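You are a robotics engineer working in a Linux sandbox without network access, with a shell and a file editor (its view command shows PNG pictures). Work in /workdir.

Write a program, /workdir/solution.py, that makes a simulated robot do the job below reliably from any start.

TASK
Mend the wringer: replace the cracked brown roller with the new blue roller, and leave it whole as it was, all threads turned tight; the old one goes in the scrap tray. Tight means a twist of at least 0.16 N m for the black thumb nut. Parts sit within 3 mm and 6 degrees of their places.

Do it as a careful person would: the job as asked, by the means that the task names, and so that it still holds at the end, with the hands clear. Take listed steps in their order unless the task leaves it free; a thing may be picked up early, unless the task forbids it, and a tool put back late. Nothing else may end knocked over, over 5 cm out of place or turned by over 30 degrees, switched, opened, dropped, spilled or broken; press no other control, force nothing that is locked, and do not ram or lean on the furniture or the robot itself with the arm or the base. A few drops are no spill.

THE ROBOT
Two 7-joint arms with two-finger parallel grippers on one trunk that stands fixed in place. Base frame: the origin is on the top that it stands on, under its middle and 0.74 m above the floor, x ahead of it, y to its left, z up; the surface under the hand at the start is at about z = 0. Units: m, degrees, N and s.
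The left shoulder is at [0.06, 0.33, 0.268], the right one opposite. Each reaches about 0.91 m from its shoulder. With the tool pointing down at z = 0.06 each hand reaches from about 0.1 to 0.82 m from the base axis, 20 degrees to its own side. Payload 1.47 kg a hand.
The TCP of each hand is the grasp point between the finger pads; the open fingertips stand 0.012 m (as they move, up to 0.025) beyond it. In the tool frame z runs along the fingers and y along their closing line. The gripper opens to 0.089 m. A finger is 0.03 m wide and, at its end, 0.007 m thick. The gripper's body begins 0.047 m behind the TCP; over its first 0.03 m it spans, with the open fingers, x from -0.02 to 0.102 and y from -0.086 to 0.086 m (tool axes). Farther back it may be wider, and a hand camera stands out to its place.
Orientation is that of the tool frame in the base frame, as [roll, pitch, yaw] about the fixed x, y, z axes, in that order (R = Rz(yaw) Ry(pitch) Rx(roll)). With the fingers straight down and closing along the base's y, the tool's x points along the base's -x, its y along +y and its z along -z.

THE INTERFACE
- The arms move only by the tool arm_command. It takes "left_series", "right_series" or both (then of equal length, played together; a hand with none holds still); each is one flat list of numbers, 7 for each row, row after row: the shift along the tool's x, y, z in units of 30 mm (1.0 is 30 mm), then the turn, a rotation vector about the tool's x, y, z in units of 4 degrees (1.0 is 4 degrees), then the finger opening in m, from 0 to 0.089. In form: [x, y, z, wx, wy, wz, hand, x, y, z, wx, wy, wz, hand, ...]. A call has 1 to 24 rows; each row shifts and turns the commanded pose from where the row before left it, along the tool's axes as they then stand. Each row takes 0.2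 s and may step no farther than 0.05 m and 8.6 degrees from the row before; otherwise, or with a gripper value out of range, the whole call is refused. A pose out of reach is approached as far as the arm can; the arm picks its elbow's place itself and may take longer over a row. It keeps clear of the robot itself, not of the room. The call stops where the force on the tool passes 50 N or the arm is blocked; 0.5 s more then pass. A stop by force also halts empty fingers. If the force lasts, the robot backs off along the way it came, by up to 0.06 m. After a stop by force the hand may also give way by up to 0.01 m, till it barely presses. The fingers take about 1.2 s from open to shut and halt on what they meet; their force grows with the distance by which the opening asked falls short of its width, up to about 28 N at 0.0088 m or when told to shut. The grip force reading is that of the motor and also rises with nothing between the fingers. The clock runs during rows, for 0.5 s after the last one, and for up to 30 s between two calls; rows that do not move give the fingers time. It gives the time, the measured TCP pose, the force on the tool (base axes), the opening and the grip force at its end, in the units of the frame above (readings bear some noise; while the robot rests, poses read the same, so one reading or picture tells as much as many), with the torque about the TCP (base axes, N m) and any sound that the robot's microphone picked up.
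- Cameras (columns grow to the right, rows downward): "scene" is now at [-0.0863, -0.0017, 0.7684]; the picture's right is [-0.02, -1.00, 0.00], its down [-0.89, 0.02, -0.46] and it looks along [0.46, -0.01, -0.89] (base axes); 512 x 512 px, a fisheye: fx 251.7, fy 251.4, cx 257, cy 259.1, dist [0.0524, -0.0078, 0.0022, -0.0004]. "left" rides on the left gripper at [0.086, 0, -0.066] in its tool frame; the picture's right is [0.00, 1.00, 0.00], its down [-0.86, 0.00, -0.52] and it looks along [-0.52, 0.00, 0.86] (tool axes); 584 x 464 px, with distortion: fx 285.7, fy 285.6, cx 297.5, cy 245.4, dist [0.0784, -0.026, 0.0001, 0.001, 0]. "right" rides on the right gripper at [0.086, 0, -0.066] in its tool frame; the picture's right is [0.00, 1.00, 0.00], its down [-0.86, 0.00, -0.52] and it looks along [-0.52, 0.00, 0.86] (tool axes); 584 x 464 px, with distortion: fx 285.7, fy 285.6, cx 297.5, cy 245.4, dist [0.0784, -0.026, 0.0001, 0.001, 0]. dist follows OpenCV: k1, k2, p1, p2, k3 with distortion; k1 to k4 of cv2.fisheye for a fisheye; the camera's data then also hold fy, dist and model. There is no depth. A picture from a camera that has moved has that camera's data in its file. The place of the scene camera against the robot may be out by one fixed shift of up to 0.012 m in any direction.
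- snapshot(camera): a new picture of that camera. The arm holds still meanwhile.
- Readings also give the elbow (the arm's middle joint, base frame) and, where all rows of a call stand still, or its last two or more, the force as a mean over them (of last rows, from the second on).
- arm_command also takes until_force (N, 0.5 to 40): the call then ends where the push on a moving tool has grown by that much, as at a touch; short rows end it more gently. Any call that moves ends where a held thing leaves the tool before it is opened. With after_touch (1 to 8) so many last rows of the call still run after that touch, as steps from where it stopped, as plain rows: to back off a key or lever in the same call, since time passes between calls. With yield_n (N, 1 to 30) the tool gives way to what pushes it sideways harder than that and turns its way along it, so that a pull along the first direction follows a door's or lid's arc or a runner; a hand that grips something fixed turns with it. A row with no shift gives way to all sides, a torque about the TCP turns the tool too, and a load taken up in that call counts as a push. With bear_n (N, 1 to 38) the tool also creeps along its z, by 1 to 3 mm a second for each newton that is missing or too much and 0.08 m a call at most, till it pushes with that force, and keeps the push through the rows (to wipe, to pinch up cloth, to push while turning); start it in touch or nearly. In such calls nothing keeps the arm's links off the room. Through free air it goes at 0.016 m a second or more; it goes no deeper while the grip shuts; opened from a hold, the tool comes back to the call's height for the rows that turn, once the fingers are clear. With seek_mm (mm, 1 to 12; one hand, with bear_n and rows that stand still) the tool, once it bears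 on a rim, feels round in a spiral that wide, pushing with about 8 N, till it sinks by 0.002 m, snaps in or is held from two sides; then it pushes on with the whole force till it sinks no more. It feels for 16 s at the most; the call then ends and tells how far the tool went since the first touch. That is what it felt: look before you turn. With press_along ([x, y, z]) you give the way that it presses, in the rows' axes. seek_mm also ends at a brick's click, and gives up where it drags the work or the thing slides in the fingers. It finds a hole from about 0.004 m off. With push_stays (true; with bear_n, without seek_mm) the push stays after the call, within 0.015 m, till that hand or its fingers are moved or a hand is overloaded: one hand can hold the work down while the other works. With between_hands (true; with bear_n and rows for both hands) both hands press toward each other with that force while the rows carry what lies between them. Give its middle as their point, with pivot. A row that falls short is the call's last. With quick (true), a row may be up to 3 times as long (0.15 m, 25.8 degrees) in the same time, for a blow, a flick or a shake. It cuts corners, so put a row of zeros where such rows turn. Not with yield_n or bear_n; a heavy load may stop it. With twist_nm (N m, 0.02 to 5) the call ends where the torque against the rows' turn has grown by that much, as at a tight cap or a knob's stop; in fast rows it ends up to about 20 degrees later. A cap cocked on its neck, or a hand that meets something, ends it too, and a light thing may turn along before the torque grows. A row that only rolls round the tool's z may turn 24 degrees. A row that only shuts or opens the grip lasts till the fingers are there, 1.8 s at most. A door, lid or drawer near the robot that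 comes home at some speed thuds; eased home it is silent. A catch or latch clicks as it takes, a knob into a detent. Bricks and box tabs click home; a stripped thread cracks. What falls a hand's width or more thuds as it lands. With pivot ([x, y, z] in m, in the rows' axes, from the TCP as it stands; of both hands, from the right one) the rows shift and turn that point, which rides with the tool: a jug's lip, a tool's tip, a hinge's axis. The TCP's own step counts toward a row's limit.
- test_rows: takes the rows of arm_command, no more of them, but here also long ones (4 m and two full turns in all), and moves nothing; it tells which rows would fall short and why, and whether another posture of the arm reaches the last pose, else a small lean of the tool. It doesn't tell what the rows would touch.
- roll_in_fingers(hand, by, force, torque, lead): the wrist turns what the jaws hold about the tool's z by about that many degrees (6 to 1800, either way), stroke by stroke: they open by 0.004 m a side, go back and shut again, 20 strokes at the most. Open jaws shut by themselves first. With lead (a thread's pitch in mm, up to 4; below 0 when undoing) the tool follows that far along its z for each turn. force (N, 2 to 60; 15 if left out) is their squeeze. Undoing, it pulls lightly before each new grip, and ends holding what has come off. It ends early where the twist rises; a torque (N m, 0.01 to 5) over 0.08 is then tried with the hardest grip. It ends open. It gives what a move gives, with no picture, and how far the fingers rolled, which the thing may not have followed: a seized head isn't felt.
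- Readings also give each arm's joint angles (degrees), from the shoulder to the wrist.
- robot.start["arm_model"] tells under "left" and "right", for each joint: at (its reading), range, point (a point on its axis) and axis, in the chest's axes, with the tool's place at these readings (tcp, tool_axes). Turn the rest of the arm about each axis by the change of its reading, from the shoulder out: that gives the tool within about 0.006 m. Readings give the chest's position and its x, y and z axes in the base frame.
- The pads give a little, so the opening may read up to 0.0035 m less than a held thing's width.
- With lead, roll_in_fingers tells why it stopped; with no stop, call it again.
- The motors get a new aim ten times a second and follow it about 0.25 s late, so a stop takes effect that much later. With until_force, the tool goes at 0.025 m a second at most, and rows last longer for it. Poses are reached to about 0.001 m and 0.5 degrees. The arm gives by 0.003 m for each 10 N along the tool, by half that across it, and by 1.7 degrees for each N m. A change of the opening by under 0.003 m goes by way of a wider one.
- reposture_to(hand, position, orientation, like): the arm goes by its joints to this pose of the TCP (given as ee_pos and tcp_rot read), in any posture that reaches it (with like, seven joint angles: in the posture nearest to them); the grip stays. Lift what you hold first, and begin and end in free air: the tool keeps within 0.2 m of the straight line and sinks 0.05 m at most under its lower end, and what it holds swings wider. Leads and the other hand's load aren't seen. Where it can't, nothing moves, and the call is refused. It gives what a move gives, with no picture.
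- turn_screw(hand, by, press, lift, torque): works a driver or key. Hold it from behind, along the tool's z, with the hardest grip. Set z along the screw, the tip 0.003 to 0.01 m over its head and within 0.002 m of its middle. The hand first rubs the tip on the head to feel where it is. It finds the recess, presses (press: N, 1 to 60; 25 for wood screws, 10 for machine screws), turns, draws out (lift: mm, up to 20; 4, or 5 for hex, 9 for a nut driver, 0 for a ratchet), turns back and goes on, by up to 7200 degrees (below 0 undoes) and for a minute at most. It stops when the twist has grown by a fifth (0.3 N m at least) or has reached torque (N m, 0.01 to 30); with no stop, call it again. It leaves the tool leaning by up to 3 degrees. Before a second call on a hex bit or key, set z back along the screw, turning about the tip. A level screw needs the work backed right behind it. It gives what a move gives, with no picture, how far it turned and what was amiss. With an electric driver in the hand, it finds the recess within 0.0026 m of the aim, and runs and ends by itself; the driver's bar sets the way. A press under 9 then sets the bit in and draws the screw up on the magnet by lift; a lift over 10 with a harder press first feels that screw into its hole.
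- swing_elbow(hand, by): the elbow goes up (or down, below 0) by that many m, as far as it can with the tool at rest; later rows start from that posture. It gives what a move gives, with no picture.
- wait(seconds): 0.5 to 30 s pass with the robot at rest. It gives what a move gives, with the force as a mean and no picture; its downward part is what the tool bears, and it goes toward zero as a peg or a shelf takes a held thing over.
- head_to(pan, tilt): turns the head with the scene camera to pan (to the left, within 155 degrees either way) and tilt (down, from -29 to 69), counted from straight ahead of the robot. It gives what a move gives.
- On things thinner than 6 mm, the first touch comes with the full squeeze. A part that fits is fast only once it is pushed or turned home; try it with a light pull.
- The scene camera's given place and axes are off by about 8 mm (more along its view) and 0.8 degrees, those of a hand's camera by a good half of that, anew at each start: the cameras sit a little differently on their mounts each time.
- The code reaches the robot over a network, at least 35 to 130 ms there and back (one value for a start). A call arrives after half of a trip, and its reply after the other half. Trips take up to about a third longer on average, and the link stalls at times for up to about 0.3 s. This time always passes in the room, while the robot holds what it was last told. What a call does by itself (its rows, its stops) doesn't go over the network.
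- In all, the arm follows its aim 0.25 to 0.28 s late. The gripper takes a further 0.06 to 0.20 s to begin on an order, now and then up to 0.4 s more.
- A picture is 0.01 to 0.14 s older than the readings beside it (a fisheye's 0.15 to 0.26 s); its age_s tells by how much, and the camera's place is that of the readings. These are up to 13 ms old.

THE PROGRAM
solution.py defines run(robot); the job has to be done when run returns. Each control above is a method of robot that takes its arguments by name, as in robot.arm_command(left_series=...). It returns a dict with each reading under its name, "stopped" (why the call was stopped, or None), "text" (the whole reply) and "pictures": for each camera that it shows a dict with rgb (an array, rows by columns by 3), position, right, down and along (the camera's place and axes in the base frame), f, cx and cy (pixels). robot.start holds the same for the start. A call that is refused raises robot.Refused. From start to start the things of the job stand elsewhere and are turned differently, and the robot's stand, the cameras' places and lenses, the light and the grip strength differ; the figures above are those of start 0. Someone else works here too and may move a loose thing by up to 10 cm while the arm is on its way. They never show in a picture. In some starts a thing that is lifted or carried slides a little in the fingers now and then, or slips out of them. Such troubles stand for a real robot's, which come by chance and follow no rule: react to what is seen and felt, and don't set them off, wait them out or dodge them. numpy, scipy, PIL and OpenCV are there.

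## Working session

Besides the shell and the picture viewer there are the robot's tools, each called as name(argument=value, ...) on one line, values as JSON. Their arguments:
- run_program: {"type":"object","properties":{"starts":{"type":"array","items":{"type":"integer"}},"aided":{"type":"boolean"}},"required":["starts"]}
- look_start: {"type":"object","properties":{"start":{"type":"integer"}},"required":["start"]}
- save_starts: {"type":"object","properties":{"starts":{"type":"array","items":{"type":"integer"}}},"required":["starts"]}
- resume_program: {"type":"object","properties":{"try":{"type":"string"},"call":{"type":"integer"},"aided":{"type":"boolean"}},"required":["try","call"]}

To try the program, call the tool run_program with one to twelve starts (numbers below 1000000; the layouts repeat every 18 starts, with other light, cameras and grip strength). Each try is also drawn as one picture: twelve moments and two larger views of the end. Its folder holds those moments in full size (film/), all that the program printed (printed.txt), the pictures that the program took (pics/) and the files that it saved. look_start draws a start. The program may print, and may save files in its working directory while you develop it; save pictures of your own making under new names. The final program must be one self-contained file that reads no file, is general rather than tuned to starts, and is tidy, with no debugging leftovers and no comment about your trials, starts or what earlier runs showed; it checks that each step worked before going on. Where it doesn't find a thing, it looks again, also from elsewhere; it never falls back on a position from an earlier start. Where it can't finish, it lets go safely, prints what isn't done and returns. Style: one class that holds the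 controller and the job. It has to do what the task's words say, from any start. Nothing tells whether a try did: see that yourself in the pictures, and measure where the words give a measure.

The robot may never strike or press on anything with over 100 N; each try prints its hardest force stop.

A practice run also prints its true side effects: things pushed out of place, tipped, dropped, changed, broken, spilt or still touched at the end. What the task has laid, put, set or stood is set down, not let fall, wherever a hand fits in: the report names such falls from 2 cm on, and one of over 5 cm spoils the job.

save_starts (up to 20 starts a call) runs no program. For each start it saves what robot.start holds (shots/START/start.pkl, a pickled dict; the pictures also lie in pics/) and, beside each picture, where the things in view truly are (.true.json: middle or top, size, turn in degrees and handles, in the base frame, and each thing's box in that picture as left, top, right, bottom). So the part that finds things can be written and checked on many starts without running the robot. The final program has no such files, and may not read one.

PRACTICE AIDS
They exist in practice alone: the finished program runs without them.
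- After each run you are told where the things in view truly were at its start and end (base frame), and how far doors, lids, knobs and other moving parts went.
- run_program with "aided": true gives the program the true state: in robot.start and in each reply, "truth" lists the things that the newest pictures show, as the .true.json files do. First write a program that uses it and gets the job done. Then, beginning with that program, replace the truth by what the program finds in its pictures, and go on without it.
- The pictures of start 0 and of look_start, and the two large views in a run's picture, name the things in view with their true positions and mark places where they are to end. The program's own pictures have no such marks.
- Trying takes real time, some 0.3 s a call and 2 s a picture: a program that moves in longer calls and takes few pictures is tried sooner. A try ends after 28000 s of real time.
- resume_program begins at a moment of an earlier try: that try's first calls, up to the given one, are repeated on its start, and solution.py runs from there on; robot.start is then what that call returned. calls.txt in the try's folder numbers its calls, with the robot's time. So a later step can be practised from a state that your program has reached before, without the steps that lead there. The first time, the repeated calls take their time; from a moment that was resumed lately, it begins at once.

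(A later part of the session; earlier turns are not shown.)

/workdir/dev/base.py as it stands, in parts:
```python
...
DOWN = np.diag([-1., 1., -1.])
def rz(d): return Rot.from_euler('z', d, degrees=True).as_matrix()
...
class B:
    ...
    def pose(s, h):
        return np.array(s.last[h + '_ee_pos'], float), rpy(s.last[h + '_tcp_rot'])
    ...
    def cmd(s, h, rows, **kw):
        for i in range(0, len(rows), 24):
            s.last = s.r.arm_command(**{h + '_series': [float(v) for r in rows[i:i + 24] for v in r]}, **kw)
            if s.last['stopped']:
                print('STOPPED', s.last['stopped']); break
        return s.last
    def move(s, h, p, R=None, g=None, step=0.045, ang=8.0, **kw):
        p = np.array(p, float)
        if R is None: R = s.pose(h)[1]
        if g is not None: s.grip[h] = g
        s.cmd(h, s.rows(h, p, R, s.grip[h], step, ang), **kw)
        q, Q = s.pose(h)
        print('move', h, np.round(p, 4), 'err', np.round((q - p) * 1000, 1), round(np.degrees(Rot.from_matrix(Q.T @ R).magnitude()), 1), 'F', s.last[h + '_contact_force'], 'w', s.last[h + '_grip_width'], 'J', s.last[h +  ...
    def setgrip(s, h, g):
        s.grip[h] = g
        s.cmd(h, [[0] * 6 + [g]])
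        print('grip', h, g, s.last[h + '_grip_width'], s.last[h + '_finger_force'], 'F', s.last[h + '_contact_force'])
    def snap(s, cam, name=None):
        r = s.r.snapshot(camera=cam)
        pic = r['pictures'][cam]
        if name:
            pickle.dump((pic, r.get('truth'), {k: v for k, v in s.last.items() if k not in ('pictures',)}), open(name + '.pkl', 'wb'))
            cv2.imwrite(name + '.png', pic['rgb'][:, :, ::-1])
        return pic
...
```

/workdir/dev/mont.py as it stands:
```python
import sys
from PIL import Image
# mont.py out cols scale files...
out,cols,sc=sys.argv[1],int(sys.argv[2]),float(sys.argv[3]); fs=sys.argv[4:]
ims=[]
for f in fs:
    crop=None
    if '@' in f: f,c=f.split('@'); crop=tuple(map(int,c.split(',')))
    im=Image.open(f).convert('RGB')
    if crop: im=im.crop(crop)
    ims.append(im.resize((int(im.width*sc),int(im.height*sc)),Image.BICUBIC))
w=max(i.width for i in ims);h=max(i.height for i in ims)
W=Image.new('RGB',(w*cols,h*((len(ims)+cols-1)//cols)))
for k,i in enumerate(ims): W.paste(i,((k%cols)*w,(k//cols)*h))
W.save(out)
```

```bash
cd /workdir; R=$(ls -d runs/* | tail -1); echo $R; grep -v "^move" $R/printed.txt | cut -c1-300; grep "^move" $R/printed.txt | head -6 | cut -c1-100
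```

```text
runs/003_start0
still [-1.4  1.2 -0.5]
still [-1.4  1.2 -0.5]
still [-1.4  1.2 -0.5]
grip left 0.089 0.089 0.0 F [-0.2, 0.5, -0.1]
STOPPED stopped in row 7 (left hand): the force on the tool changed by as much as was asked; the commanded pose now lies on the row's line, as far along as the tool got
TIP 0.089 [0.4508, 0.2496, 0.0204] [-0.7, 0.3, 0.1] 0.089 0.3
grip left 0.07 0.07 0.0 F [-0.1, 0.2, 0.4]
STOPPED stopped in row 5 (left hand): the force on the tool changed by as much as was asked; the commanded pose now lies on the row's line, as far along as the tool got
TIP 0.07 [0.4499, 0.2504, 0.0266] [-0.7, -0.6, 0.9] 0.07 0.2
grip left 0.05 0.05 0.0 F [0.4, 0.2, -0.8]
STOPPED stopped in row 3 (left hand): the force on the tool changed by as much as was asked; the commanded pose now lies on the row's line, as far along as the tool got
TIP 0.05 [0.4502, 0.2495, 0.0309] [-0.1, 0.6, 0.6] 0.05 0.0
grip left 0.04 0.0399 0.1 F [-1.1, -0.1, 0.7]
STOPPED stopped in row 3 (left hand): the force on the tool changed by as much as was asked; the commanded pose now lies on the row's line, as far along as the tool got
TIP 0.04 [0.4497, 0.2506, 0.0322] [-0.2, 0.0, 2.0] 0.0399 0.1
grip left 0.03 0.0299 0.0 F [-0.1, -0.7, 0.0]
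STOPPED stopped in row 3 (left hand): the force on the tool changed by as much as was asked; the commanded pose now lies on the row's line, as far along as the tool got
TIP 0.03 [0.4501, 0.2497, 0.033] [0.3, -0.1, 0.9] 0.0299 0.0
grip left 0.02 0.0197 0.2 F [-0.2, 0.3, 0.3]
STOPPED stopped in row 3 (left hand): the force on the tool changed by as much as was asked; the commanded pose now lies on the row's line, as far along as the tool got
TIP 0.02 [0.4502, 0.2502, 0.0333] [-0.9, -0.2, 0.1] 0.0197 0.0
grip left 0.0 0.0 22.6 F [-0.1, 0.3, -0.8]
STOPPED stopped in row 3 (left hand): the force on the tool changed by as much as was asked; the commanded pose now lies on the row's line, as far along as the tool got
TIP 0.0 [0.4497, 0.25, 0.0323] [0.3, -0.6, 0.6] 0.0 22.5
grip left 0.02 0.0306 27.1 F [-1.1, -1.9, -0.5]
time: 80.1
left_ee_pos: [0.2952, 0.1202, 0.2155]
left_tcp_rot: [179.9, 0.2, -0.8]
left_contact_force: [0.3, 0.2, 0.2]
left_mean force: [-0.15, -0.09, -0.04]
left_ft_torque: [0.04, 0.01, 0.03]
left_grip_width: 0.0456
left_finger_force: 0.1
left_joint angles: [4.6, -35.8, 32.4, 146.1, 20.1, 66.7, 22.8]
left_elbow: [-0.0765, 0.313, 0.5297]
fingers rolled: -360.0
strokes: 4
[('pressure bar', [0.294, -0.03, 0.176], -90.0), ('black thumb nut', [0.295, 0.12, 0.197], -89.0), ('black thumb nut', [0.295, -0.18, 0.195], -90.0)]
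time: 117.5
left_ee_pos: [0.2953, 0.1201, 0.2168]
left_tcp_rot: [-179.9, 0.4, -0.9]
left_contact_force: [-0.3, -0.1, -0.1]
left_mean force: [0.0, 0.33, 0.05]
left_ft_torque: [0.0, 0.03, -0.02]
left_grip_width: 0.0456
left_finger_force: 0.1
left_joint angles: [11.9, -33.4, 26.3, 145.9, 15.6, 65.8, 26.8]
left_elbow: [-0.0649, 0.3324, 0.5388]
fingers rolled: -360.0
strokes: 4
[('pressure bar', [0.294, -0.03, 0.176], -90.0), ('black thumb nut', [0.295, 0.12, 0.198], -89.0), ('black thumb nut', [0.295, -0.18, 0.195], -90.0)]
time: 154.9
left_ee_pos: [0.295, 0.1199, 0.218]
left_tcp_rot: [-179.6, 0.5, -0.9]
left_contact_force: [0.6, -0.1, 0.7]
left_mean force: [0.04, 0.05, 0.0]
left_ft_torque: [0.01, -0.01, -0.04]
left_grip_width: 0.0461
left_finger_force: 0.0
left_joint angles: [15.9, -32.3, 22.9, 145.7, 13.1, 65.7, 29.0]
left_elbow: [-0.0583, 0.3438, 0.5423]
fingers rolled: -360.0
strokes: 4
[('pressure bar', [0.294, -0.03, 0.176], -90.0), ('black thumb nut', [0.295, 0.12, 0.199], -89.0), ('black thumb nut', [0.295, -0.18, 0.195], -90.0)]
move right [ 0.25 -0.4   0.45] err [ 0.1 -0.9 -0.2] 0.1 F [0.0, -0.4, 0.4] w 0.0888 J [62.9, -63.1, 
move left [0.42 0.2  0.3 ] err [-1.4  1.6 -0.5] 0.1 F [-0.6, 0.3, -0.5] w 0.089 J [28.5, -19.2, -7.6
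move left [0.45 0.25 0.06] err [ 0.6 -0.2  1.9] 0.1 F [-0.3, 0.1, -0.8] w 0.089 J [25.2, 4.4, -13.4,
move left [0.45 0.25 0.06] err [-0.1 -0.4 -0.5] 0.0 F [-0.5, 1.1, 0.9] w 0.089 J [25.2, 4.6, -13.3, 
move left [0.45 0.25 0.06] err [ 0.1 -0.4 -0.4] 0.0 F [0.3, -0.7, -0.1] w 0.089 J [25.2, 4.6, -13.4,
move left [0.45  0.25  0.035] err [ 0.1 -0.5 -0.2] 0.1 F [-0.9, -0.5, 0.2] w 0.089 J [24.7, 8.9, -12
```

```bash
cd /workdir; tail -3 runs/003_start0/calls.txt; ls -la --time-style=full-iso runs/003_start0 | head; cat > dev/e3.py <<'E'
def short(r):
    return '\n'.join(l for l in r['text'].split('\n') if not l.startswith(('chest', 'head', 'truth')))
def tr(robot, cam='scene', keys=('nut','bar')):
    print([(t['name'], t['centre'], t['yaw'], t['tilt']) for t in robot.snapshot(camera=cam)['truth'] if any(k in t['name'] for k in keys)])
def run(robot):
    b = B(robot)
    print(robot.start.keys())
    h = 'left'
    for i in range(2):
        r = robot.roll_in_fingers(hand=h, by=-1800, force=25, lead=-1.25)
        b.last = r
        print(short(r))
        tr(robot)
        if r['left_grip_width'] < 0.035: break
    b.snap(h, 'off0')
    b.grip[h] = 0.02
    p, R = b.pose(h)
    b.move(h, p + [0,0,0.03], R, step=0.005)
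    b.snap(h, 'off1')
    tr(robot)
E
cat dev/base.py dev/e3.py > solution.py
```

```text
54 154.9 s roll_in_fingers
55 155.0 s snapshot
56 155.0 s snapshot
total 8928
drwxr-xr-x 4 agent agent    4096 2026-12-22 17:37:15.555060793 +0000 .
drwxr-xr-x 4 agent agent    4096 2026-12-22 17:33:29.123070962 +0000 ..
-rw-r--r-- 1 agent agent    1153 1970-01-01 00:00:00.000000000 +0000 calls.txt
drwxr-xr-x 2 agent agent    4096 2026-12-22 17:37:15.547060794 +0000 film
-rw-r--r-- 1 agent agent 1152546 1970-01-01 00:00:00.000000000 +0000 film.png
-rw-r--r-- 1 agent agent  817770 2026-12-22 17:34:16.072370378 +0000 fing0.pkl
-rw-r--r-- 1 agent agent  255767 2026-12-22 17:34:16.083068853 +0000 fing0.png
-rw-r--r-- 1 agent agent  817764 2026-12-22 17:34:05.637096823 +0000 fing30.pkl
-rw-r--r-- 1 agent agent  260474 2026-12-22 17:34:05.647069322 +0000 fing30.png
```

resume_program(try="003_start0", call=54, aided=true)

```text
start 0: the program ran to its end; ended at 257 s after 8 calls; force stops 0; side effects: wringer nut1 is still touched; picture: runs/004_start0/film.png
truly, at the start (base frame, m): white geared roller middle [0.294, -0.03, 0.062], turned -90.0 degrees; blue roller middle [0.194, 0.176, 0.02], turned 169.0 degrees; pressure bar middle [0.294, -0.03, 0.176], turned -90.0 degrees; bronze bearing middle [0.295, 0.075, 0.129], turned -90.0 degrees; black thumb nut middle [0.295, 0.12, 0.195], turned -90.0 degrees; black thumb nut middle [0.295, -0.18, 0.195], turned -90.0 degrees; cracked brown roller middle [0.294, -0.03, 0.102], turned -90.0 degrees; wringer scrap top [0.365, -0.38, 0.004], turned -90.0 degrees
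truly, at the end (base frame, m): white geared roller middle [0.294, -0.03, 0.062], turned -90.0 degrees; blue roller middle [0.194, 0.176, 0.02], turned 169.0 degrees; pressure bar middle [0.294, -0.03, 0.176], turned -90.0 degrees; bronze bearing middle [0.295, 0.075, 0.129], turned -90.0 degrees; pressure spring middle [0.295, 0.075, 0.151], turned -90.0 degrees; bronze bearing middle [0.295, -0.135, 0.129], turned -90.0 degrees; pressure spring middle [0.295, -0.135, 0.151], turned -90.0 degrees; black thumb nut middle [0.295, 0.12, 0.238], turned 71.0 degrees; black thumb nut middle [0.295, -0.18, 0.195], turned -90.0 degrees; cracked brown roller middle [0.294, -0.03, 0.102], turned -90.0 degrees; wringer scrap top [0.365, -0.38, 0.004], turned -90.0 degrees; leaflet middle [0.659, -0.044, 0.133], turned -103.0 degrees
ee_pos', 'left_tcp_rot', 'left_contact_force', 'left_mean force', 'left_ft_torque', 'left_grip_width', 'left_finger_force', 'left_joint angles', 'left_elbow', 'right_ee_pos', 'right_tcp_rot', 'right_contact_force', 'right_mean force', 'right_ft_torque', 'right_grip_width', 'right_finger_force', 'right_joint angles', 'right_elbow', 'chest position', 'chest axes', 'head pan, tilt', 'fingers rolled', 'strokes', 'truth', 'pictures', 'arm_model'])
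time: 222.8
left_ee_pos: [0.295, 0.1204, 0.2213]
left_tcp_rot: [-179.2, -1.0, 159.0]
left_contact_force: [-0.5, 0.4, 0.8]
left_mean force: [0.07, -0.19, 0.07]
left_ft_torque: [0.0, -0.02, 0.01]
left_grip_width: 0.046
left_finger_force: 0.0
left_joint angles: [-16.0, -46.0, 46.8, 143.4, 33.6, 75.8, 169.6]
left_elbow: [-0.1079, 0.2425, 0.4966]
right_ee_pos: [0.2502, -0.4011, 0.4499]
right_tcp_rot: [-180.0, 0.0, -180.0]
right_contact_force: [-0.2, 0.6, 0.5]
right_mean force: [-0.14, -0.02, 0.0]
right_ft_torque: [0.01, 0.03, -0.01]
right_grip_width: 0.0888
right_finger_force: 0.2
right_joint angles: [62.9, -63.0, -24.6, 112.6, -27.0, 125.1, -145.1]
right_elbow: [-0.0283, -0.5512, 0.4414]
fingers rolled: -880.0
strokes: 6
[('pressure bar', [0.294, -0.03, 0.176], -90.0, 1), ('black thumb nut', [0.295, 0.12, 0.202], 71.0, 0), ('black thumb nut', [0.295, -0.18, 0.195], -90.0, 0)]
time: 255.1
left_ee_pos: [0.2954, 0.1205, 0.227]
left_tcp_rot: [-179.1, -0.6, 159.2]
left_contact_force: [0.4, 0.3, -0.7]
left_ft_torque: [0.03, -0.02, 0.02]
left_grip_width: 0.031
left_finger_force: 28.1
left_joint angles: [-18.4, -48.3, 47.5, 142.8, 35.2, 77.8, 167.9]
left_elbow: [-0.1113, 0.2329, 0.4884]
right_ee_pos: [0.2502, -0.4011, 0.4499]
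right_tcp_rot: [-180.0, 0.0, -180.0]
right_contact_force: [0.3, 0.3, 0.1]
right_ft_torque: [0.01, -0.01, -0.01]
right_grip_width: 0.0888
right_finger_force: 0.1
right_joint angles: [62.9, -63.0, -24.6, 112.6, -27.0, 125.1, -145.1]
right_elbow: [-0.0283, -0.5512, 0.4414]
fingers rolled: -360.0
strokes: 3
stopped: it has come off its thread and is still held
[('pressure bar', [0.294, -0.03, 0.176], -90.0, 1), ('black thumb nut', [0.295, 0.12, 0.208], 71.0, 3), ('black thumb nut', [0.295, -0.18, 0.195], -90.0, 0)]
move left [0.2954 0.1205 0.257 ] err [-0.1 -0.3  0.1] 0.1 F [-0.1, -0.3, -1.3] w 0.031 J [-21.9, -50.9, 46.3, 138.4, 35.2, 84.2, 166.2] t 257.0
[('pressure bar', [0.294, -0.03, 0.176], -90.0, 1), ('black thumb nut', [0.295, 0.12, 0.238], 71.0, 3), ('black thumb nut', [0.295, -0.18, 0.195], -90.0, 0)]
```

```bash
cd /workdir; R=$(ls -d runs/* | tail -1); echo $R; python3 dev/mont.py pics/m.png 2 1 runs/003_start0/fing30.png runs/003_start0/nut1.png $R/off0.png $R/off1.png
```

```text
runs/004_start0
```

View /workdir/pics/m.png

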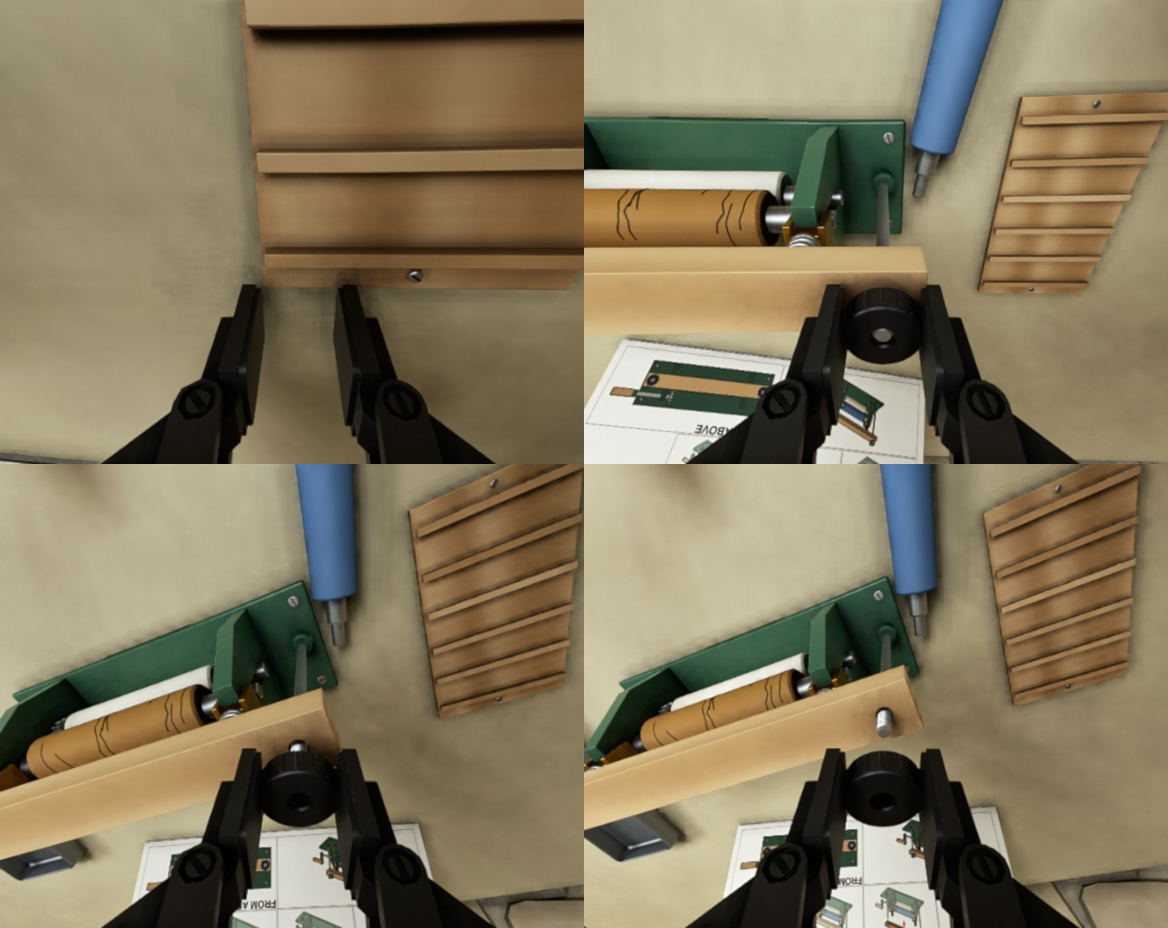

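```bash
cd /workdir; tail -3 runs/004_start0/calls.txt; cat > dev/e4.py <<'E'
def tr(robot, cam='scene', keys=('nut','bar')):
    print('TRUTH', [(t['name'], t['centre'], t['yaw'], t['tilt']) for t in robot.snapshot(camera=cam)['truth'] if any(k in t['name'] for k in keys)])
def st(b,h,tag):
    r=b.last
    print(tag, r['time'], r[h+'_ee_pos'], r[h+'_tcp_rot'], 'F', r[h+'_contact_force'], r.get(h+'_mean force'), 'T', r[h+'_ft_torque'], 'w', r[h+'_grip_width'], r[h+'_finger_force'], r[h+'_joint angles'], r.get(h+" joints allow a turn about the tool's z of"))
def run(robot):
    b = B(robot)
    h = 'left'; b.grip[h] = 0.02
    # park the nut
    b.move(h, [0.40,0.12,0.257], rz(-60)@DOWN@rz(-60)@rz(180)@rz(180))
    b.move(h, [0.40,0.12,0.05])
    b.move(h, [0.40,0.12,0.02], step=0.004, until_force=3); st(b,h,'down')
    b.setgrip(h, 0.05)
    b.move(h, [0.40,0.12,0.3])
    b.move(h, [0.3,0.3,0.35])
    h = 'right'
    b.move(h, [0.295,-0.18,0.26], DOWN, g=0.05)
    st(b,h,'over')
    j7 = b.last[h+'_joint angles'][6]
    T=[0.295,-0.18,0.214]
    # undo: negative roll about tool z
    def roll(deg, dz, g, **kw):
        n = int(np.ceil(abs(deg)/23.9))
        return [[0,0,dz/n/0.03,0,0,deg/n/4,g]]*n
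    lim = b.last[h+" joints allow a turn about the tool's z of"]
    b.cmd(h, roll(max(lim)-15,0,0.05)); st(b,h,'wound')
    for i in range(4): b.move(h, T, DOWN@rz(max(lim)-15), step=0.01)
    for k in range(10):
        b.setgrip(h, 0.02); st(b,h,'shut')
        b.cmd(h, roll(-300,0,0.02)); st(b,h,'turned')
        b.cmd(h, [[0,0,-0.1,0,0,0,0.02]]+[[0]*6+[0.02]]*2); st(b,h,'pull')
        if abs(b.last[h+'_contact_force'][2])<2.5: break
        b.cmd(h, [[0,0,0.1-0.00104/0.03,0,0,0,0.02],[0]*6+[0.042]]+roll(300,0,0.042)); st(b,h,'back')
    tr(robot)
    b.grip[h]=0.02
    p,R=b.pose(h)
    b.move(h,p+[0,0,0.03],step=0.006)
    b.move(h,[0.41,-0.15,0.257], DOWN)
    b.move(h, [0.41,-0.15,0.05])
    b.move(h, [0.41,-0.15,0.02], step=0.004, until_force=3); st(b,h,'down')
    b.setgrip(h, 0.06)
    b.move(h, [0.41,-0.15,0.26])
    R = rz(90)@DOWN
    b.move(h, [0.2945,-0.03,0.26], R)
    b.snap(h,'bar0')
    b.move(h, [0.2945,-0.03,0.19], R, step=0.01); b.move(h, [0.2945,-0.03,0.19], R, step=0.01)
    b.setgrip(h,0.0)
    b.snap(h,'bar1')
    b.move(h, [0.2945,-0.03,0.23], R, step=0.005); st(b,h,'barup')
    b.snap(h,'bar2')
    tr(robot, keys=('nut','bar','spring'))
E
cat dev/base.py dev/e4.py > solution.py
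```

```text
60 257.0 s arm_command
61 257.1 s snapshot
62 257.1 s snapshot
```

resume_program(try="004_start0", call=61, aided=true)

```text
start 0: the program ran to its end; ended at 299 s after 31 calls; force stops 4, the hardest at 61 N; side effects: wringer bar is still touched; picture: runs/005_start0/film.png
truly, at the start (base frame, m): white geared roller middle [0.294, -0.03, 0.062], turned -90.0 degrees; blue roller middle [0.194, 0.176, 0.02], turned 169.0 degrees; pressure bar middle [0.294, -0.03, 0.176], turned -90.0 degrees; bronze bearing middle [0.295, 0.075, 0.129], turned -90.0 degrees; black thumb nut middle [0.295, 0.12, 0.195], turned -90.0 degrees; black thumb nut middle [0.295, -0.18, 0.195], turned -90.0 degrees; cracked brown roller middle [0.294, -0.03, 0.102], turned -90.0 degrees; wringer scrap top [0.365, -0.38, 0.004], turned -90.0 degrees
truly, at the end (base frame, m): white geared roller middle [0.294, -0.03, 0.062], turned -90.0 degrees; blue roller middle [0.194, 0.176, 0.02], turned 169.0 degrees; pressure bar middle [0.294, -0.031, 0.198], turned -90.0 degrees; bronze bearing middle [0.294, 0.076, 0.129], turned -90.0 degrees; pressure spring middle [0.294, 0.075, 0.151], turned -90.0 degrees; bronze bearing middle [0.294, -0.135, 0.129], turned -90.0 degrees; pressure spring middle [0.294, -0.135, 0.151], turned -90.0 degrees; black thumb nut middle [0.433, 0.116, 0.014], turned 163.0 degrees; black thumb nut middle [0.295, -0.18, 0.196], turned -145.0 degrees; cracked brown roller middle [0.295, -0.03, 0.102], turned -90.0 degrees; wringer scrap top [0.365, -0.38, 0.004], turned -90.0 degrees; leaflet middle [0.659, -0.044, 0.133], turned -103.0 degrees; scrap tray middle [0.365, -0.38, 0.015], turned -90.0 degrees
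6, -39.0, -14.1, 151.1, -9.0, 68.2, -94.7] t 282.8
STOPPED stopped in row 3 (right hand): the force on the tool passed its limit at 58 N (the readings are from after the stop); the commanded pose is now the measured one
move right [ 0.41  -0.15   0.257] err [-104.9  -35.4  -41.1] 34.8 F [11.2, -9.9, -3.6] w 0.0291 J [50.5, -35.1, -17.2, 148.2, -10.3, 70.0, -105.0] t 283.9
STOPPED stopped in row 2 (right hand): the force on the tool passed its limit at 61 N (the readings are from after the stop); the commanded pose is now the measured one
move right [ 0.41 -0.15  0.05] err [-103.5  -36.3  159.8] 2.5 F [-3.4, -4.0, 3.1] w 0.0291 J [51.0, -32.7, -18.6, 147.1, -9.4, 70.4, -107.2] t 284.8
STOPPED stopped in row 2 (right hand): the force on the tool changed by as much as was asked; the commanded pose now lies on the row's line, as far along as the tool got
move right [ 0.41 -0.15  0.02] err [-103.7  -36.4  189.9] 0.4 F [-2.0, -2.3, 0.8] w 0.0291 J [50.8, -33.0, -18.5, 147.4, -9.4, 70.2, -107.0] t 285.7
down 285.7 [0.3063, -0.1864, 0.2099] [-175.1, -3.0, 146.1] F [-2.0, -2.3, 0.8] None T [0.32, -0.12, 0.14] w 0.0291 22.6 [50.8, -33.0, -18.5, 147.4, -9.4, 70.2, -107.0] [340.0, -130.0]
grip right 0.06 0.0599 0.1 F [0.0, -0.5, 0.1]
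move right [ 0.41 -0.15  0.26] err [ 0.6  1.2 -0.3] 0.1 F [0.2, 0.1, -0.5] w 0.0599 J [52.3, -11.2, -22.8, 121.6, -4.7, 75.3, -114.6] t 288.2
move right [ 0.2945 -0.03    0.26  ] err [ 0.3 -0.4 -0.4] 0.3 F [0.4, 0.1, -1.0] w 0.0599 J [139.2, -59.0, -60.3, 126.2, -48.4, 92.0, -175.4] t 292.2
move right [ 0.2945 -0.03    0.19  ] err [-1.  -0.6  1.1] 0.4 F [-0.2, 0.7, -0.6] w 0.0599 J [138.6, -61.1, -68.1, 133.7, -54.5, 84.2, -173.6] t 294.2
move right [ 0.2945 -0.03    0.19  ] err [ 0.3 -0.2 -0.4] 0.3 F [0.1, 0.2, 0.4] w 0.0599 J [138.6, -60.9, -68.3, 133.9, -55.0, 83.9, -173.5] t 295.0
grip right 0.0 0.0341 27.6 F [0.6, -0.3, 0.6]
move right [ 0.2945 -0.03    0.23  ] err [ -0.3  -1.4 -11.9] 0.4 F [-0.4, 0.9, -28.1] w 0.0341 J [139.0, -60.2, -64.8, 130.7, -51.8, 87.9, -174.5] t 298.8
barup 298.8 [0.2942, -0.0314, 0.2181] [-180.0, -0.4, -89.8] F [-0.4, 0.9, -28.1] None T [0.1, -0.05, -0.02] w 0.0341 27.7 [139.0, -60.2, -64.8, 130.7, -51.8, 87.9, -174.5] [360.0, -10.0]
TRUTH [('pressure bar', [0.294, -0.031, 0.198], -90.0, 8), ('pressure spring', [0.294, 0.075, 0.151], -90.0, 0), ('pressure spring', [0.294, -0.135, 0.151], -90.0, 1), ('black thumb nut', [0.433, 0.116, 0.014], 163.0, 90), ('black thumb nut', [0.295, -0.18, 0.196], -145.0, 0)]
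```

```bash
cd /workdir; R=$(ls -d runs/* | tail -1); echo $R; grep -v "^grip" $R/printed.txt | cut -c1-230 | head -50
```

```text
runs/005_start0
move left [0.4   0.12  0.257] err [ 1.1  0.6 -1.2] 0.3 F [-0.5, 0.3, 0.5] w 0.0307 J [-56.9, -53.7, 64.1, 123.3, 46.7, 88.5, 171.8] t 258.2
STOPPED stopped in row 5 (left hand): the force on the tool passed its limit at 50 N (the readings are from after the stop); the commanded pose is now the measured one
move left [0.4  0.12 0.05] err [ 3.3  0.  66.8] 1.9 F [0.0, 1.2, 2.8] w 0.0307 J [-62.1, -55.4, 83.3, 133.7, 59.5, 73.3, 166.8] t 259.8
STOPPED stopped in row 2 (left hand): the force on the tool changed by as much as was asked; the commanded pose now lies on the row's line, as far along as the tool got
move left [0.4  0.12 0.02] err [ 2.8  0.2 97. ] 0.1 F [0.7, -0.1, 0.9] w 0.0307 J [-62.1, -55.3, 83.2, 133.7, 59.4, 73.3, 166.9] t 260.8
down 260.8 [0.4028, 0.1202, 0.117] [-179.7, -2.2, 179.5] F [0.7, -0.1, 0.9] None T [0.04, 0.14, -0.03] w 0.0307 28.1 [-62.1, -55.3, 83.2, 133.7, 59.4, 73.3, 166.9] [360.0, -10.0]
move left [0.4  0.12 0.3 ] err [-2.6 -0.6 -2.9] 0.5 F [0.0, -0.1, 0.6] w 0.0493 J [-59.9, -54.1, 60.7, 116.7, 45.3, 96.7, 171.4] t 263.5
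move left [0.3  0.3  0.35] err [ 2.1 -1.3  2.7] 0.1 F [0.0, -1.1, -0.4] w 0.0493 J [-52.9, -57.8, 30.9, 130.4, 25.8, 103.5, 150.3] t 265.8
move right [ 0.295 -0.18   0.26 ] err [-0.1  0.1 -0.3] 0.1 F [0.6, -0.4, 0.5] w 0.0502 J [72.5, -47.2, -30.0, 144.8, -21.9, 79.3, -124.6] t 267.9
over 267.9 [0.2949, -0.1799, 0.2597] [-179.9, -0.1, -180.0] F [0.6, -0.4, 0.5] None T [-0.01, -0.01, -0.01] w 0.0502 0.0 [72.5, -47.2, -30.0, 144.8, -21.9, 79.3, -124.6] [360.0, -110.0]
wound 271.5 [0.2948, -0.18, 0.2605] [-179.9, 0.0, -165.3] F [0.8, -0.2, -0.2] None T [0.0, 0.02, -0.02] w 0.0502 0.1 [-18.1, -52.7, 36.7, 144.0, 28.5, 83.3, 167.9] [30.0, -360.0]
move right [ 0.295 -0.18   0.214] err [ 0.  -0.2 -0.9] 0.1 F [0.6, 0.0, 0.7] w 0.0502 J [-20.5, -54.3, 42.9, 150.3, 34.3, 77.8, 164.6] t 273.1
move right [ 0.295 -0.18   0.214] err [ 0.2 -0.2  0.6] 0.2 F [0.7, 0.1, -0.9] w 0.0502 J [-20.5, -54.4, 42.7, 150.2, 34.3, 77.9, 164.6] t 273.8
move right [ 0.295 -0.18   0.214] err [ 0.2 -0.2  0.4] 0.2 F [-0.2, -0.1, 0.2] w 0.0502 J [-20.5, -54.4, 42.7, 150.2, 34.3, 77.9, 164.6] t 274.6
move right [ 0.295 -0.18   0.214] err [ 0.1  0.5 -0.8] 0.7 F [-0.6, 1.0, 0.0] w 0.0502 J [-20.6, -53.9, 42.6, 150.2, 34.5, 77.9, 164.4] t 275.4
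shut 276.9 [0.2953, -0.1801, 0.2144] [179.6, -0.3, -164.9] F [1.5, -3.2, -0.4] [0.27, -1.3, 0.6] T [-0.08, 0.0, 0.03] w 0.03 24.9 [-20.6, -53.9, 42.5, 150.1, 34.3, 78.1, 164.4] [30.0, -360.0]
turned 280.0 [0.2953, -0.1803, 0.215] [-180.0, -0.2, 135.4] F [0.7, -4.5, 2.4] None T [-0.23, -0.2, -0.01] w 0.0284 21.4 [48.4, -39.7, -14.0, 152.2, -9.5, 66.9, -94.1] [330.0, -140.0]
pull 281.2 [0.2953, -0.1803, 0.215] [180.0, -0.2, 135.5] F [2.1, -3.6, -0.5] [3.37, -2.99, -0.85] T [-0.13, -0.17, 0.03] w 0.0284 22.1 [48.4, -39.7, -14.1, 152.2, -9.5, 67.0, -94.2] [330.0, -140.0]
TRUTH [('pressure bar', [0.295, -0.03, 0.176], -90.0, 1), ('black thumb nut', [0.433, 0.116, 0.014], 163.0, 90), ('black thumb nut', [0.295, -0.18, 0.196], -157.0, 0)]
STOPPED stopped in row 5 (right hand): the force on the tool passed its limit at 51 N (the readings are from after the stop); the commanded pose is now the measured one
move right [ 0.2953 -0.1803  0.245 ] err [  0.1   0.4 -26.3] 0.9 F [-0.2, -0.1, 1.1] w 0.029 J [48.6, -39.0, -14.1, 151.1, -9.0, 68.2, -94.7] t 282.8
STOPPED stopped in row 3 (right hand): the force on the tool passed its limit at 58 N (the readings are from after the stop); the commanded pose is now the measured one
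move right [ 0.41  -0.15   0.257] err [-104.9  -35.4  -41.1] 34.8 F [11.2, -9.9, -3.6] w 0.0291 J [50.5, -35.1, -17.2, 148.2, -10.3, 70.0, -105.0] t 283.9
STOPPED stopped in row 2 (right hand): the force on the tool passed its limit at 61 N (the readings are from after the stop); the commanded pose is now the measured one
move right [ 0.41 -0.15  0.05] err [-103.5  -36.3  159.8] 2.5 F [-3.4, -4.0, 3.1] w 0.0291 J [51.0, -32.7, -18.6, 147.1, -9.4, 70.4, -107.2] t 284.8
STOPPED stopped in row 2 (right hand): the force on the tool changed by as much as was asked; the commanded pose now lies on the row's line, as far along as the tool got
move right [ 0.41 -0.15  0.02] err [-103.7  -36.4  189.9] 0.4 F [-2.0, -2.3, 0.8] w 0.0291 J [50.8, -33.0, -18.5, 147.4, -9.4, 70.2, -107.0] t 285.7
down 285.7 [0.3063, -0.1864, 0.2099] [-175.1, -3.0, 146.1] F [-2.0, -2.3, 0.8] None T [0.32, -0.12, 0.14] w 0.0291 22.6 [50.8, -33.0, -18.5, 147.4, -9.4, 70.2, -107.0] [340.0, -130.0]
move right [ 0.41 -0.15  0.26] err [ 0.6  1.2 -0.3] 0.1 F [0.2, 0.1, -0.5] w 0.0599 J [52.3, -11.2, -22.8, 121.6, -4.7, 75.3, -114.6] t 288.2
move right [ 0.2945 -0.03    0.26  ] err [ 0.3 -0.4 -0.4] 0.3 F [0.4, 0.1, -1.0] w 0.0599 J [139.2, -59.0, -60.3, 126.2, -48.4, 92.0, -175.4] t 292.2
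move right [ 0.2945 -0.03    0.19  ] err [-1.  -0.6  1.1] 0.4 F [-0.2, 0.7, -0.6] w 0.0599 J [138.6, -61.1, -68.1, 133.7, -54.5, 84.2, -173.6] t 294.2
move right [ 0.2945 -0.03    0.19  ] err [ 0.3 -0.2 -0.4] 0.3 F [0.1, 0.2, 0.4] w 0.0599 J [138.6, -60.9, -68.3, 133.9, -55.0, 83.9, -173.5] t 295.0
move right [ 0.2945 -0.03    0.23  ] err [ -0.3  -1.4 -11.9] 0.4 F [-0.4, 0.9, -28.1] w 0.0341 J [139.0, -60.2, -64.8, 130.7, -51.8, 87.9, -174.5] t 298.8
barup 298.8 [0.2942, -0.0314, 0.2181] [-180.0, -0.4, -89.8] F [-0.4, 0.9, -28.1] None T [0.1, -0.05, -0.02] w 0.0341 27.7 [139.0, -60.2, -64.8, 130.7, -51.8, 87.9, -174.5] [360.0, -10.0]
TRUTH [('pressure bar', [0.294, -0.031, 0.198], -90.0, 8), ('pressure spring', [0.294, 0.075, 0.151], -90.0, 0), ('pressure spring', [0.294, -0.135, 0.151], -90.0, 1), ('black thumb nut', [0.433, 0.116, 0.014], 163.0, 90), ('black
```

```bash
cd /workdir; cat > dev/kin.py <<'E'
import numpy as np, pickle
from scipy.spatial.transform import Rotation as Rot
def axrot(a, t):
    K=np.array([[0,-a[2],a[1]],[a[2],0,-a[0]],[-a[1],a[0],0]])
    return np.eye(3)+np.sin(t)*K+(1-np.cos(t))*K@K
def fk(m,q,chest=np.array([0,0,0.268])):
    R=np.eye(3); t=np.zeros(3); P=[];A=[]
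    for i in range(7):
        a=np.array(m['axis'][i]); a/=np.linalg.norm(a); p=np.array(m['point'][i])
        P.append(R@p+t+chest); A.append(R@a)
        Ri=axrot(a,np.radians(q[i]-m['at'][i]))
        t=R@(p-Ri@p)+t; R=R@Ri
    return R@np.array(m['tcp'])+t+chest, R@np.array(m['tool_axes']).T, np.array(P), np.array(A)
if __name__=='__main__':
    np.set_printoptions(precision=4,suppress=True)
    for st in (0,1):
      s=pickle.load(open(f'shots/{st}/start.pkl','rb'))
      for h in ('left','right'):
        m=s['arm_model'][h]
        p,R,P,A=fk(m,np.zeros(7)); print(h,p,R,P,A,sep='\n')
    s=pickle.load(open(f'shots/0/start.pkl','rb'))
    print(fk(s['arm_model']['right'],[138.6, -60.9, -68.3, 133.9, -55.0, 83.9, -173.5])[:2])
    print(fk(s['arm_model']['left'],[-62.1, -55.3, 83.2, 133.7, 59.4, 73.3, 166.9])[:2])
E
python3 dev/kin.py | tr -s ' ' | awk '{printf "%s ", $0} /\]\]$/ {print ""}'
```

```text
left [-0.041 0.3301 1.1503] [[-1. -0.0002 0. ]  [ 0.0002 -1. -0.0001]  [ 0. -0.0001 1. ]] 
[[ 0.06 0.33 0.268 ]  [ 0.06 0.33 0.268 ]  [ 0.06 0.33 0.5611]  [ 0.1125 0.33 0.561 ]  [ 0.0351 0.33 0.9035]  [ 0.0351 0.33 0.9035]  [-0.041 0.3301 1.0005]] 
[[ 0. 0. -1. ]  [ 0. 1. 0. ]  [-0.0001 -0. -1. ]  [ 0.0001 1. 0. ]  [ 0. 0. -1. ]  [ 0.0002 1. 0. ]  [-0. 0.0001 -1. ]] 
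right [-0.041 -0.33 1.1504] [[-1. -0.0002 -0.0001]  [ 0.0002 -1. -0. ]  [-0.0001 -0. 1. ]] 
[[ 0.06 -0.33 0.268 ]  [ 0.06 -0.33 0.268 ]  [ 0.06 -0.33 0.5611]  [ 0.1125 -0.33 0.5611]  [ 0.035 -0.33 0.9036]  [ 0.035 -0.33 0.9036]  [-0.041 -0.33 1.0006]] 
[[ 0. 0. 1. ]  [ 0.0001 1. 0. ]  [-0. -0. 1. ]  [ 0.0001 1. 0. ]  [-0.0001 -0.0001 1. ]  [ 0.0001 1. -0. ]  [-0.0001 -0. 1. ]] 
left [-0.041 0.33 1.1503] [[-1. 0.0001 0. ]  [-0.0001 -1. 0.0001]  [ 0. 0.0001 1. ]] 
[[ 0.06 0.33 0.268 ]  [ 0.06 0.33 0.268 ]  [ 0.06 0.33 0.5611]  [ 0.1125 0.33 0.5611]  [ 0.035 0.33 0.9035]  [ 0.035 0.33 0.9035]  [-0.041 0.33 1.0005]] 
[[ 0. 0. -1. ]  [-0. 1. 0. ]  [-0. -0. -1. ]  [-0.0001 1. -0. ]  [ 0. -0.0001 -1. ]  [-0.0001 1. -0.0001]  [-0. -0.0001 -1. ]] 
right [-0.0409 -0.3301 1.1503] [[-1. -0. -0.]  [ 0. -1. -0.]  [-0. -0. 1.]] 
[[ 0.06 -0.33 0.268 ]  [ 0.06 -0.33 0.268 ]  [ 0.06 -0.33 0.561 ]  [ 0.1125 -0.33 0.561 ]  [ 0.0351 -0.33 0.9035]  [ 0.0351 -0.33 0.9035]  [-0.0409 -0.33 1.0005]] 
[[ 0. 0. 1. ]  [ 0. 1. 0. ]  [ 0. -0. 1. ]  [-0. 1. -0. ]  [ 0.0001 0. 1. ]  [-0. 1. 0. ]  [-0. -0. 1. ]] 
(array([ 0.2952, -0.0302, 0.1896]), array([[-0.0032, -1. , 0.0047],  [-1. , 0.0032, 0.0024],  [-0.0024, -0.0047, -1. ]])) (array([0.4032, 0.1205, 0.117 ]), array([[-0.9993, 0.007 , -0.0373],  [ 0.0072, 1. , -0.0049],  [ 0.0372, -0.0052, -0.9993]])) 
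```

```bash
cd /workdir; cat >> dev/base.py <<'E'

def axrot(a, t):
    K = np.array([[0, -a[2], a[1]], [a[2], 0, -a[0]], [-a[1], a[0], 0]])
    return np.eye(3) + np.sin(t) * K + (1 - np.cos(t)) * K @ K
class Arm:
    def __init__(s, m, chest):
        s.ax = np.array(m['axis']); s.ax /= np.linalg.norm(s.ax, axis=1)[:, None]
        s.pt = np.array(m['point']) + chest; s.at = np.array(m['at']); s.tcp = np.array(m['tcp']) + chest
        s.R = Rot.from_matrix(np.array(m['tool_axes']).T).as_matrix(); s.lim = np.array(m['range'])
        s.sg = s.ax[0][2]
    def fk(s, q):
        R = np.eye(3); t = np.zeros(3); P = []; A = []
        for i in range(7):
            P.append(R @ s.pt[i] + t); A.append(R @ s.ax[i])
            Ri = axrot(s.ax[i], np.radians(q[i] - s.at[i]))
            t = R @ (s.pt[i] - Ri @ s.pt[i]) + t; R = R @ Ri
        return R @ s.tcp + t, R @ s.R, np.array(P), np.array(A)
    def ik(s, p, R, q=None):
        d = p - s.pt[0]; az = np.degrees(np.arctan2(d[1], d[0]))
        if q is None:
            yaw = np.degrees(np.arctan2(R[1, 0], R[0, 0]))
            q = np.array([s.sg * az, -10, 0, 120, 0, 70, s.sg * ((az - yaw + 180) % 360 - 180)], float)
        q = np.array(q, float)
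        for it in range(60):
            x, Q, P, A = s.fk(q)
            e = np.r_[p - x, 0.3 * Rot.from_matrix(R @ Q.T).as_rotvec()]
            if np.linalg.norm(e) < 1e-4 and it > 15: return q
            J = np.vstack([np.cross(A, x - P).T, 0.3 * A.T])
            Ji = J.T @ np.linalg.inv(J @ J.T + 1e-5 * np.eye(6))
            g = -0.3 * np.radians(q) * [0, 0, 1, 0, 0, 0, 0] * (it < 30)
            dq = Ji @ e + g - Ji @ (J @ g)
            dq *= min(1, 0.4 / np.abs(dq).max())
            q = np.clip(q + np.degrees(dq), s.lim[:, 0] + 1, s.lim[:, 1] - 1)
        return q if np.linalg.norm(e) < 1e-3 else None
OUT = rz(180) @ DOWN
E
cat > dev/e5.py <<'E'
def run(robot):
    import time
    b = B(robot); t0=time.time()
    A = {h: Arm(robot.start['arm_model'][h], np.array(robot.start['chest position'])) for h in ('left','right')}
    c = [t for t in robot.start['truth'] if t['name']=='pressure bar'][0]['centre']
    c = np.array([c[0], c[1], 0])
    def rep(h,p,R):
        q = A[h].ik(np.array(p),R); t=b.last['time']
        try:
            b.last = robot.reposture_to(hand=h, position=[float(v) for v in p], orientation=[float(v) for v in Rot.from_matrix(R).as_euler('xyz',degrees=True)], like=[float(v) for v in q])
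            print('REP', h, np.round(p,3), np.round(q), '->', b.last[h+'_ee_pos'], b.last[h+'_joint angles'], round(b.last['time']-t,1), b.last['stopped'])
        except robot.Refused as e: print('REFUSED', h, p, np.round(q), e)
    def test(h,p,R):
        p0,R0=b.pose(h)
        row=list(R0.T@(p-p0)/0.03)+list(Rot.from_matrix(R0.T@R).as_rotvec(degrees=True)/4)+[0.05]
        r=robot.test_rows(**{h+'_series':[float(v) for v in row]})
        q=A[h].ik(p,R)
        print('TEST',h,np.round(p,3),np.round(R[:,0],1),None if q is None else np.round(q), r['text'][:400].replace('\n',' | '), [k for k in r if k not in b.last])
    rep('right',[0.35,-0.35,0.35],OUT)
    rep('left',[0.36,0.45,0.35],OUT)
    for dy,z in ((0.15,0.214),(0.105,0.145),(0,0.115),(0.06,0.115),(-0.105,0.145)):
        for yaw in (0,90,-90):
            test('left',c+[0,dy,z],rz(yaw)@OUT)
    rep('left',[0.2,0.65,0.35],rz(60)@OUT)
    rep('right',[0.3,0.1,0.35],rz(90)@OUT)
    for dy,z in ((0.105,0.145),(0,0.115),(0,0.3),(-0.105,0.145)):
        for yaw in (0,90,-90):
            test('right',c+[0,dy,z],rz(yaw)@OUT)
    print('wall', t0, time.time())
E
cat dev/base.py dev/e5.py > solution.py
```

```text
(no output)
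```

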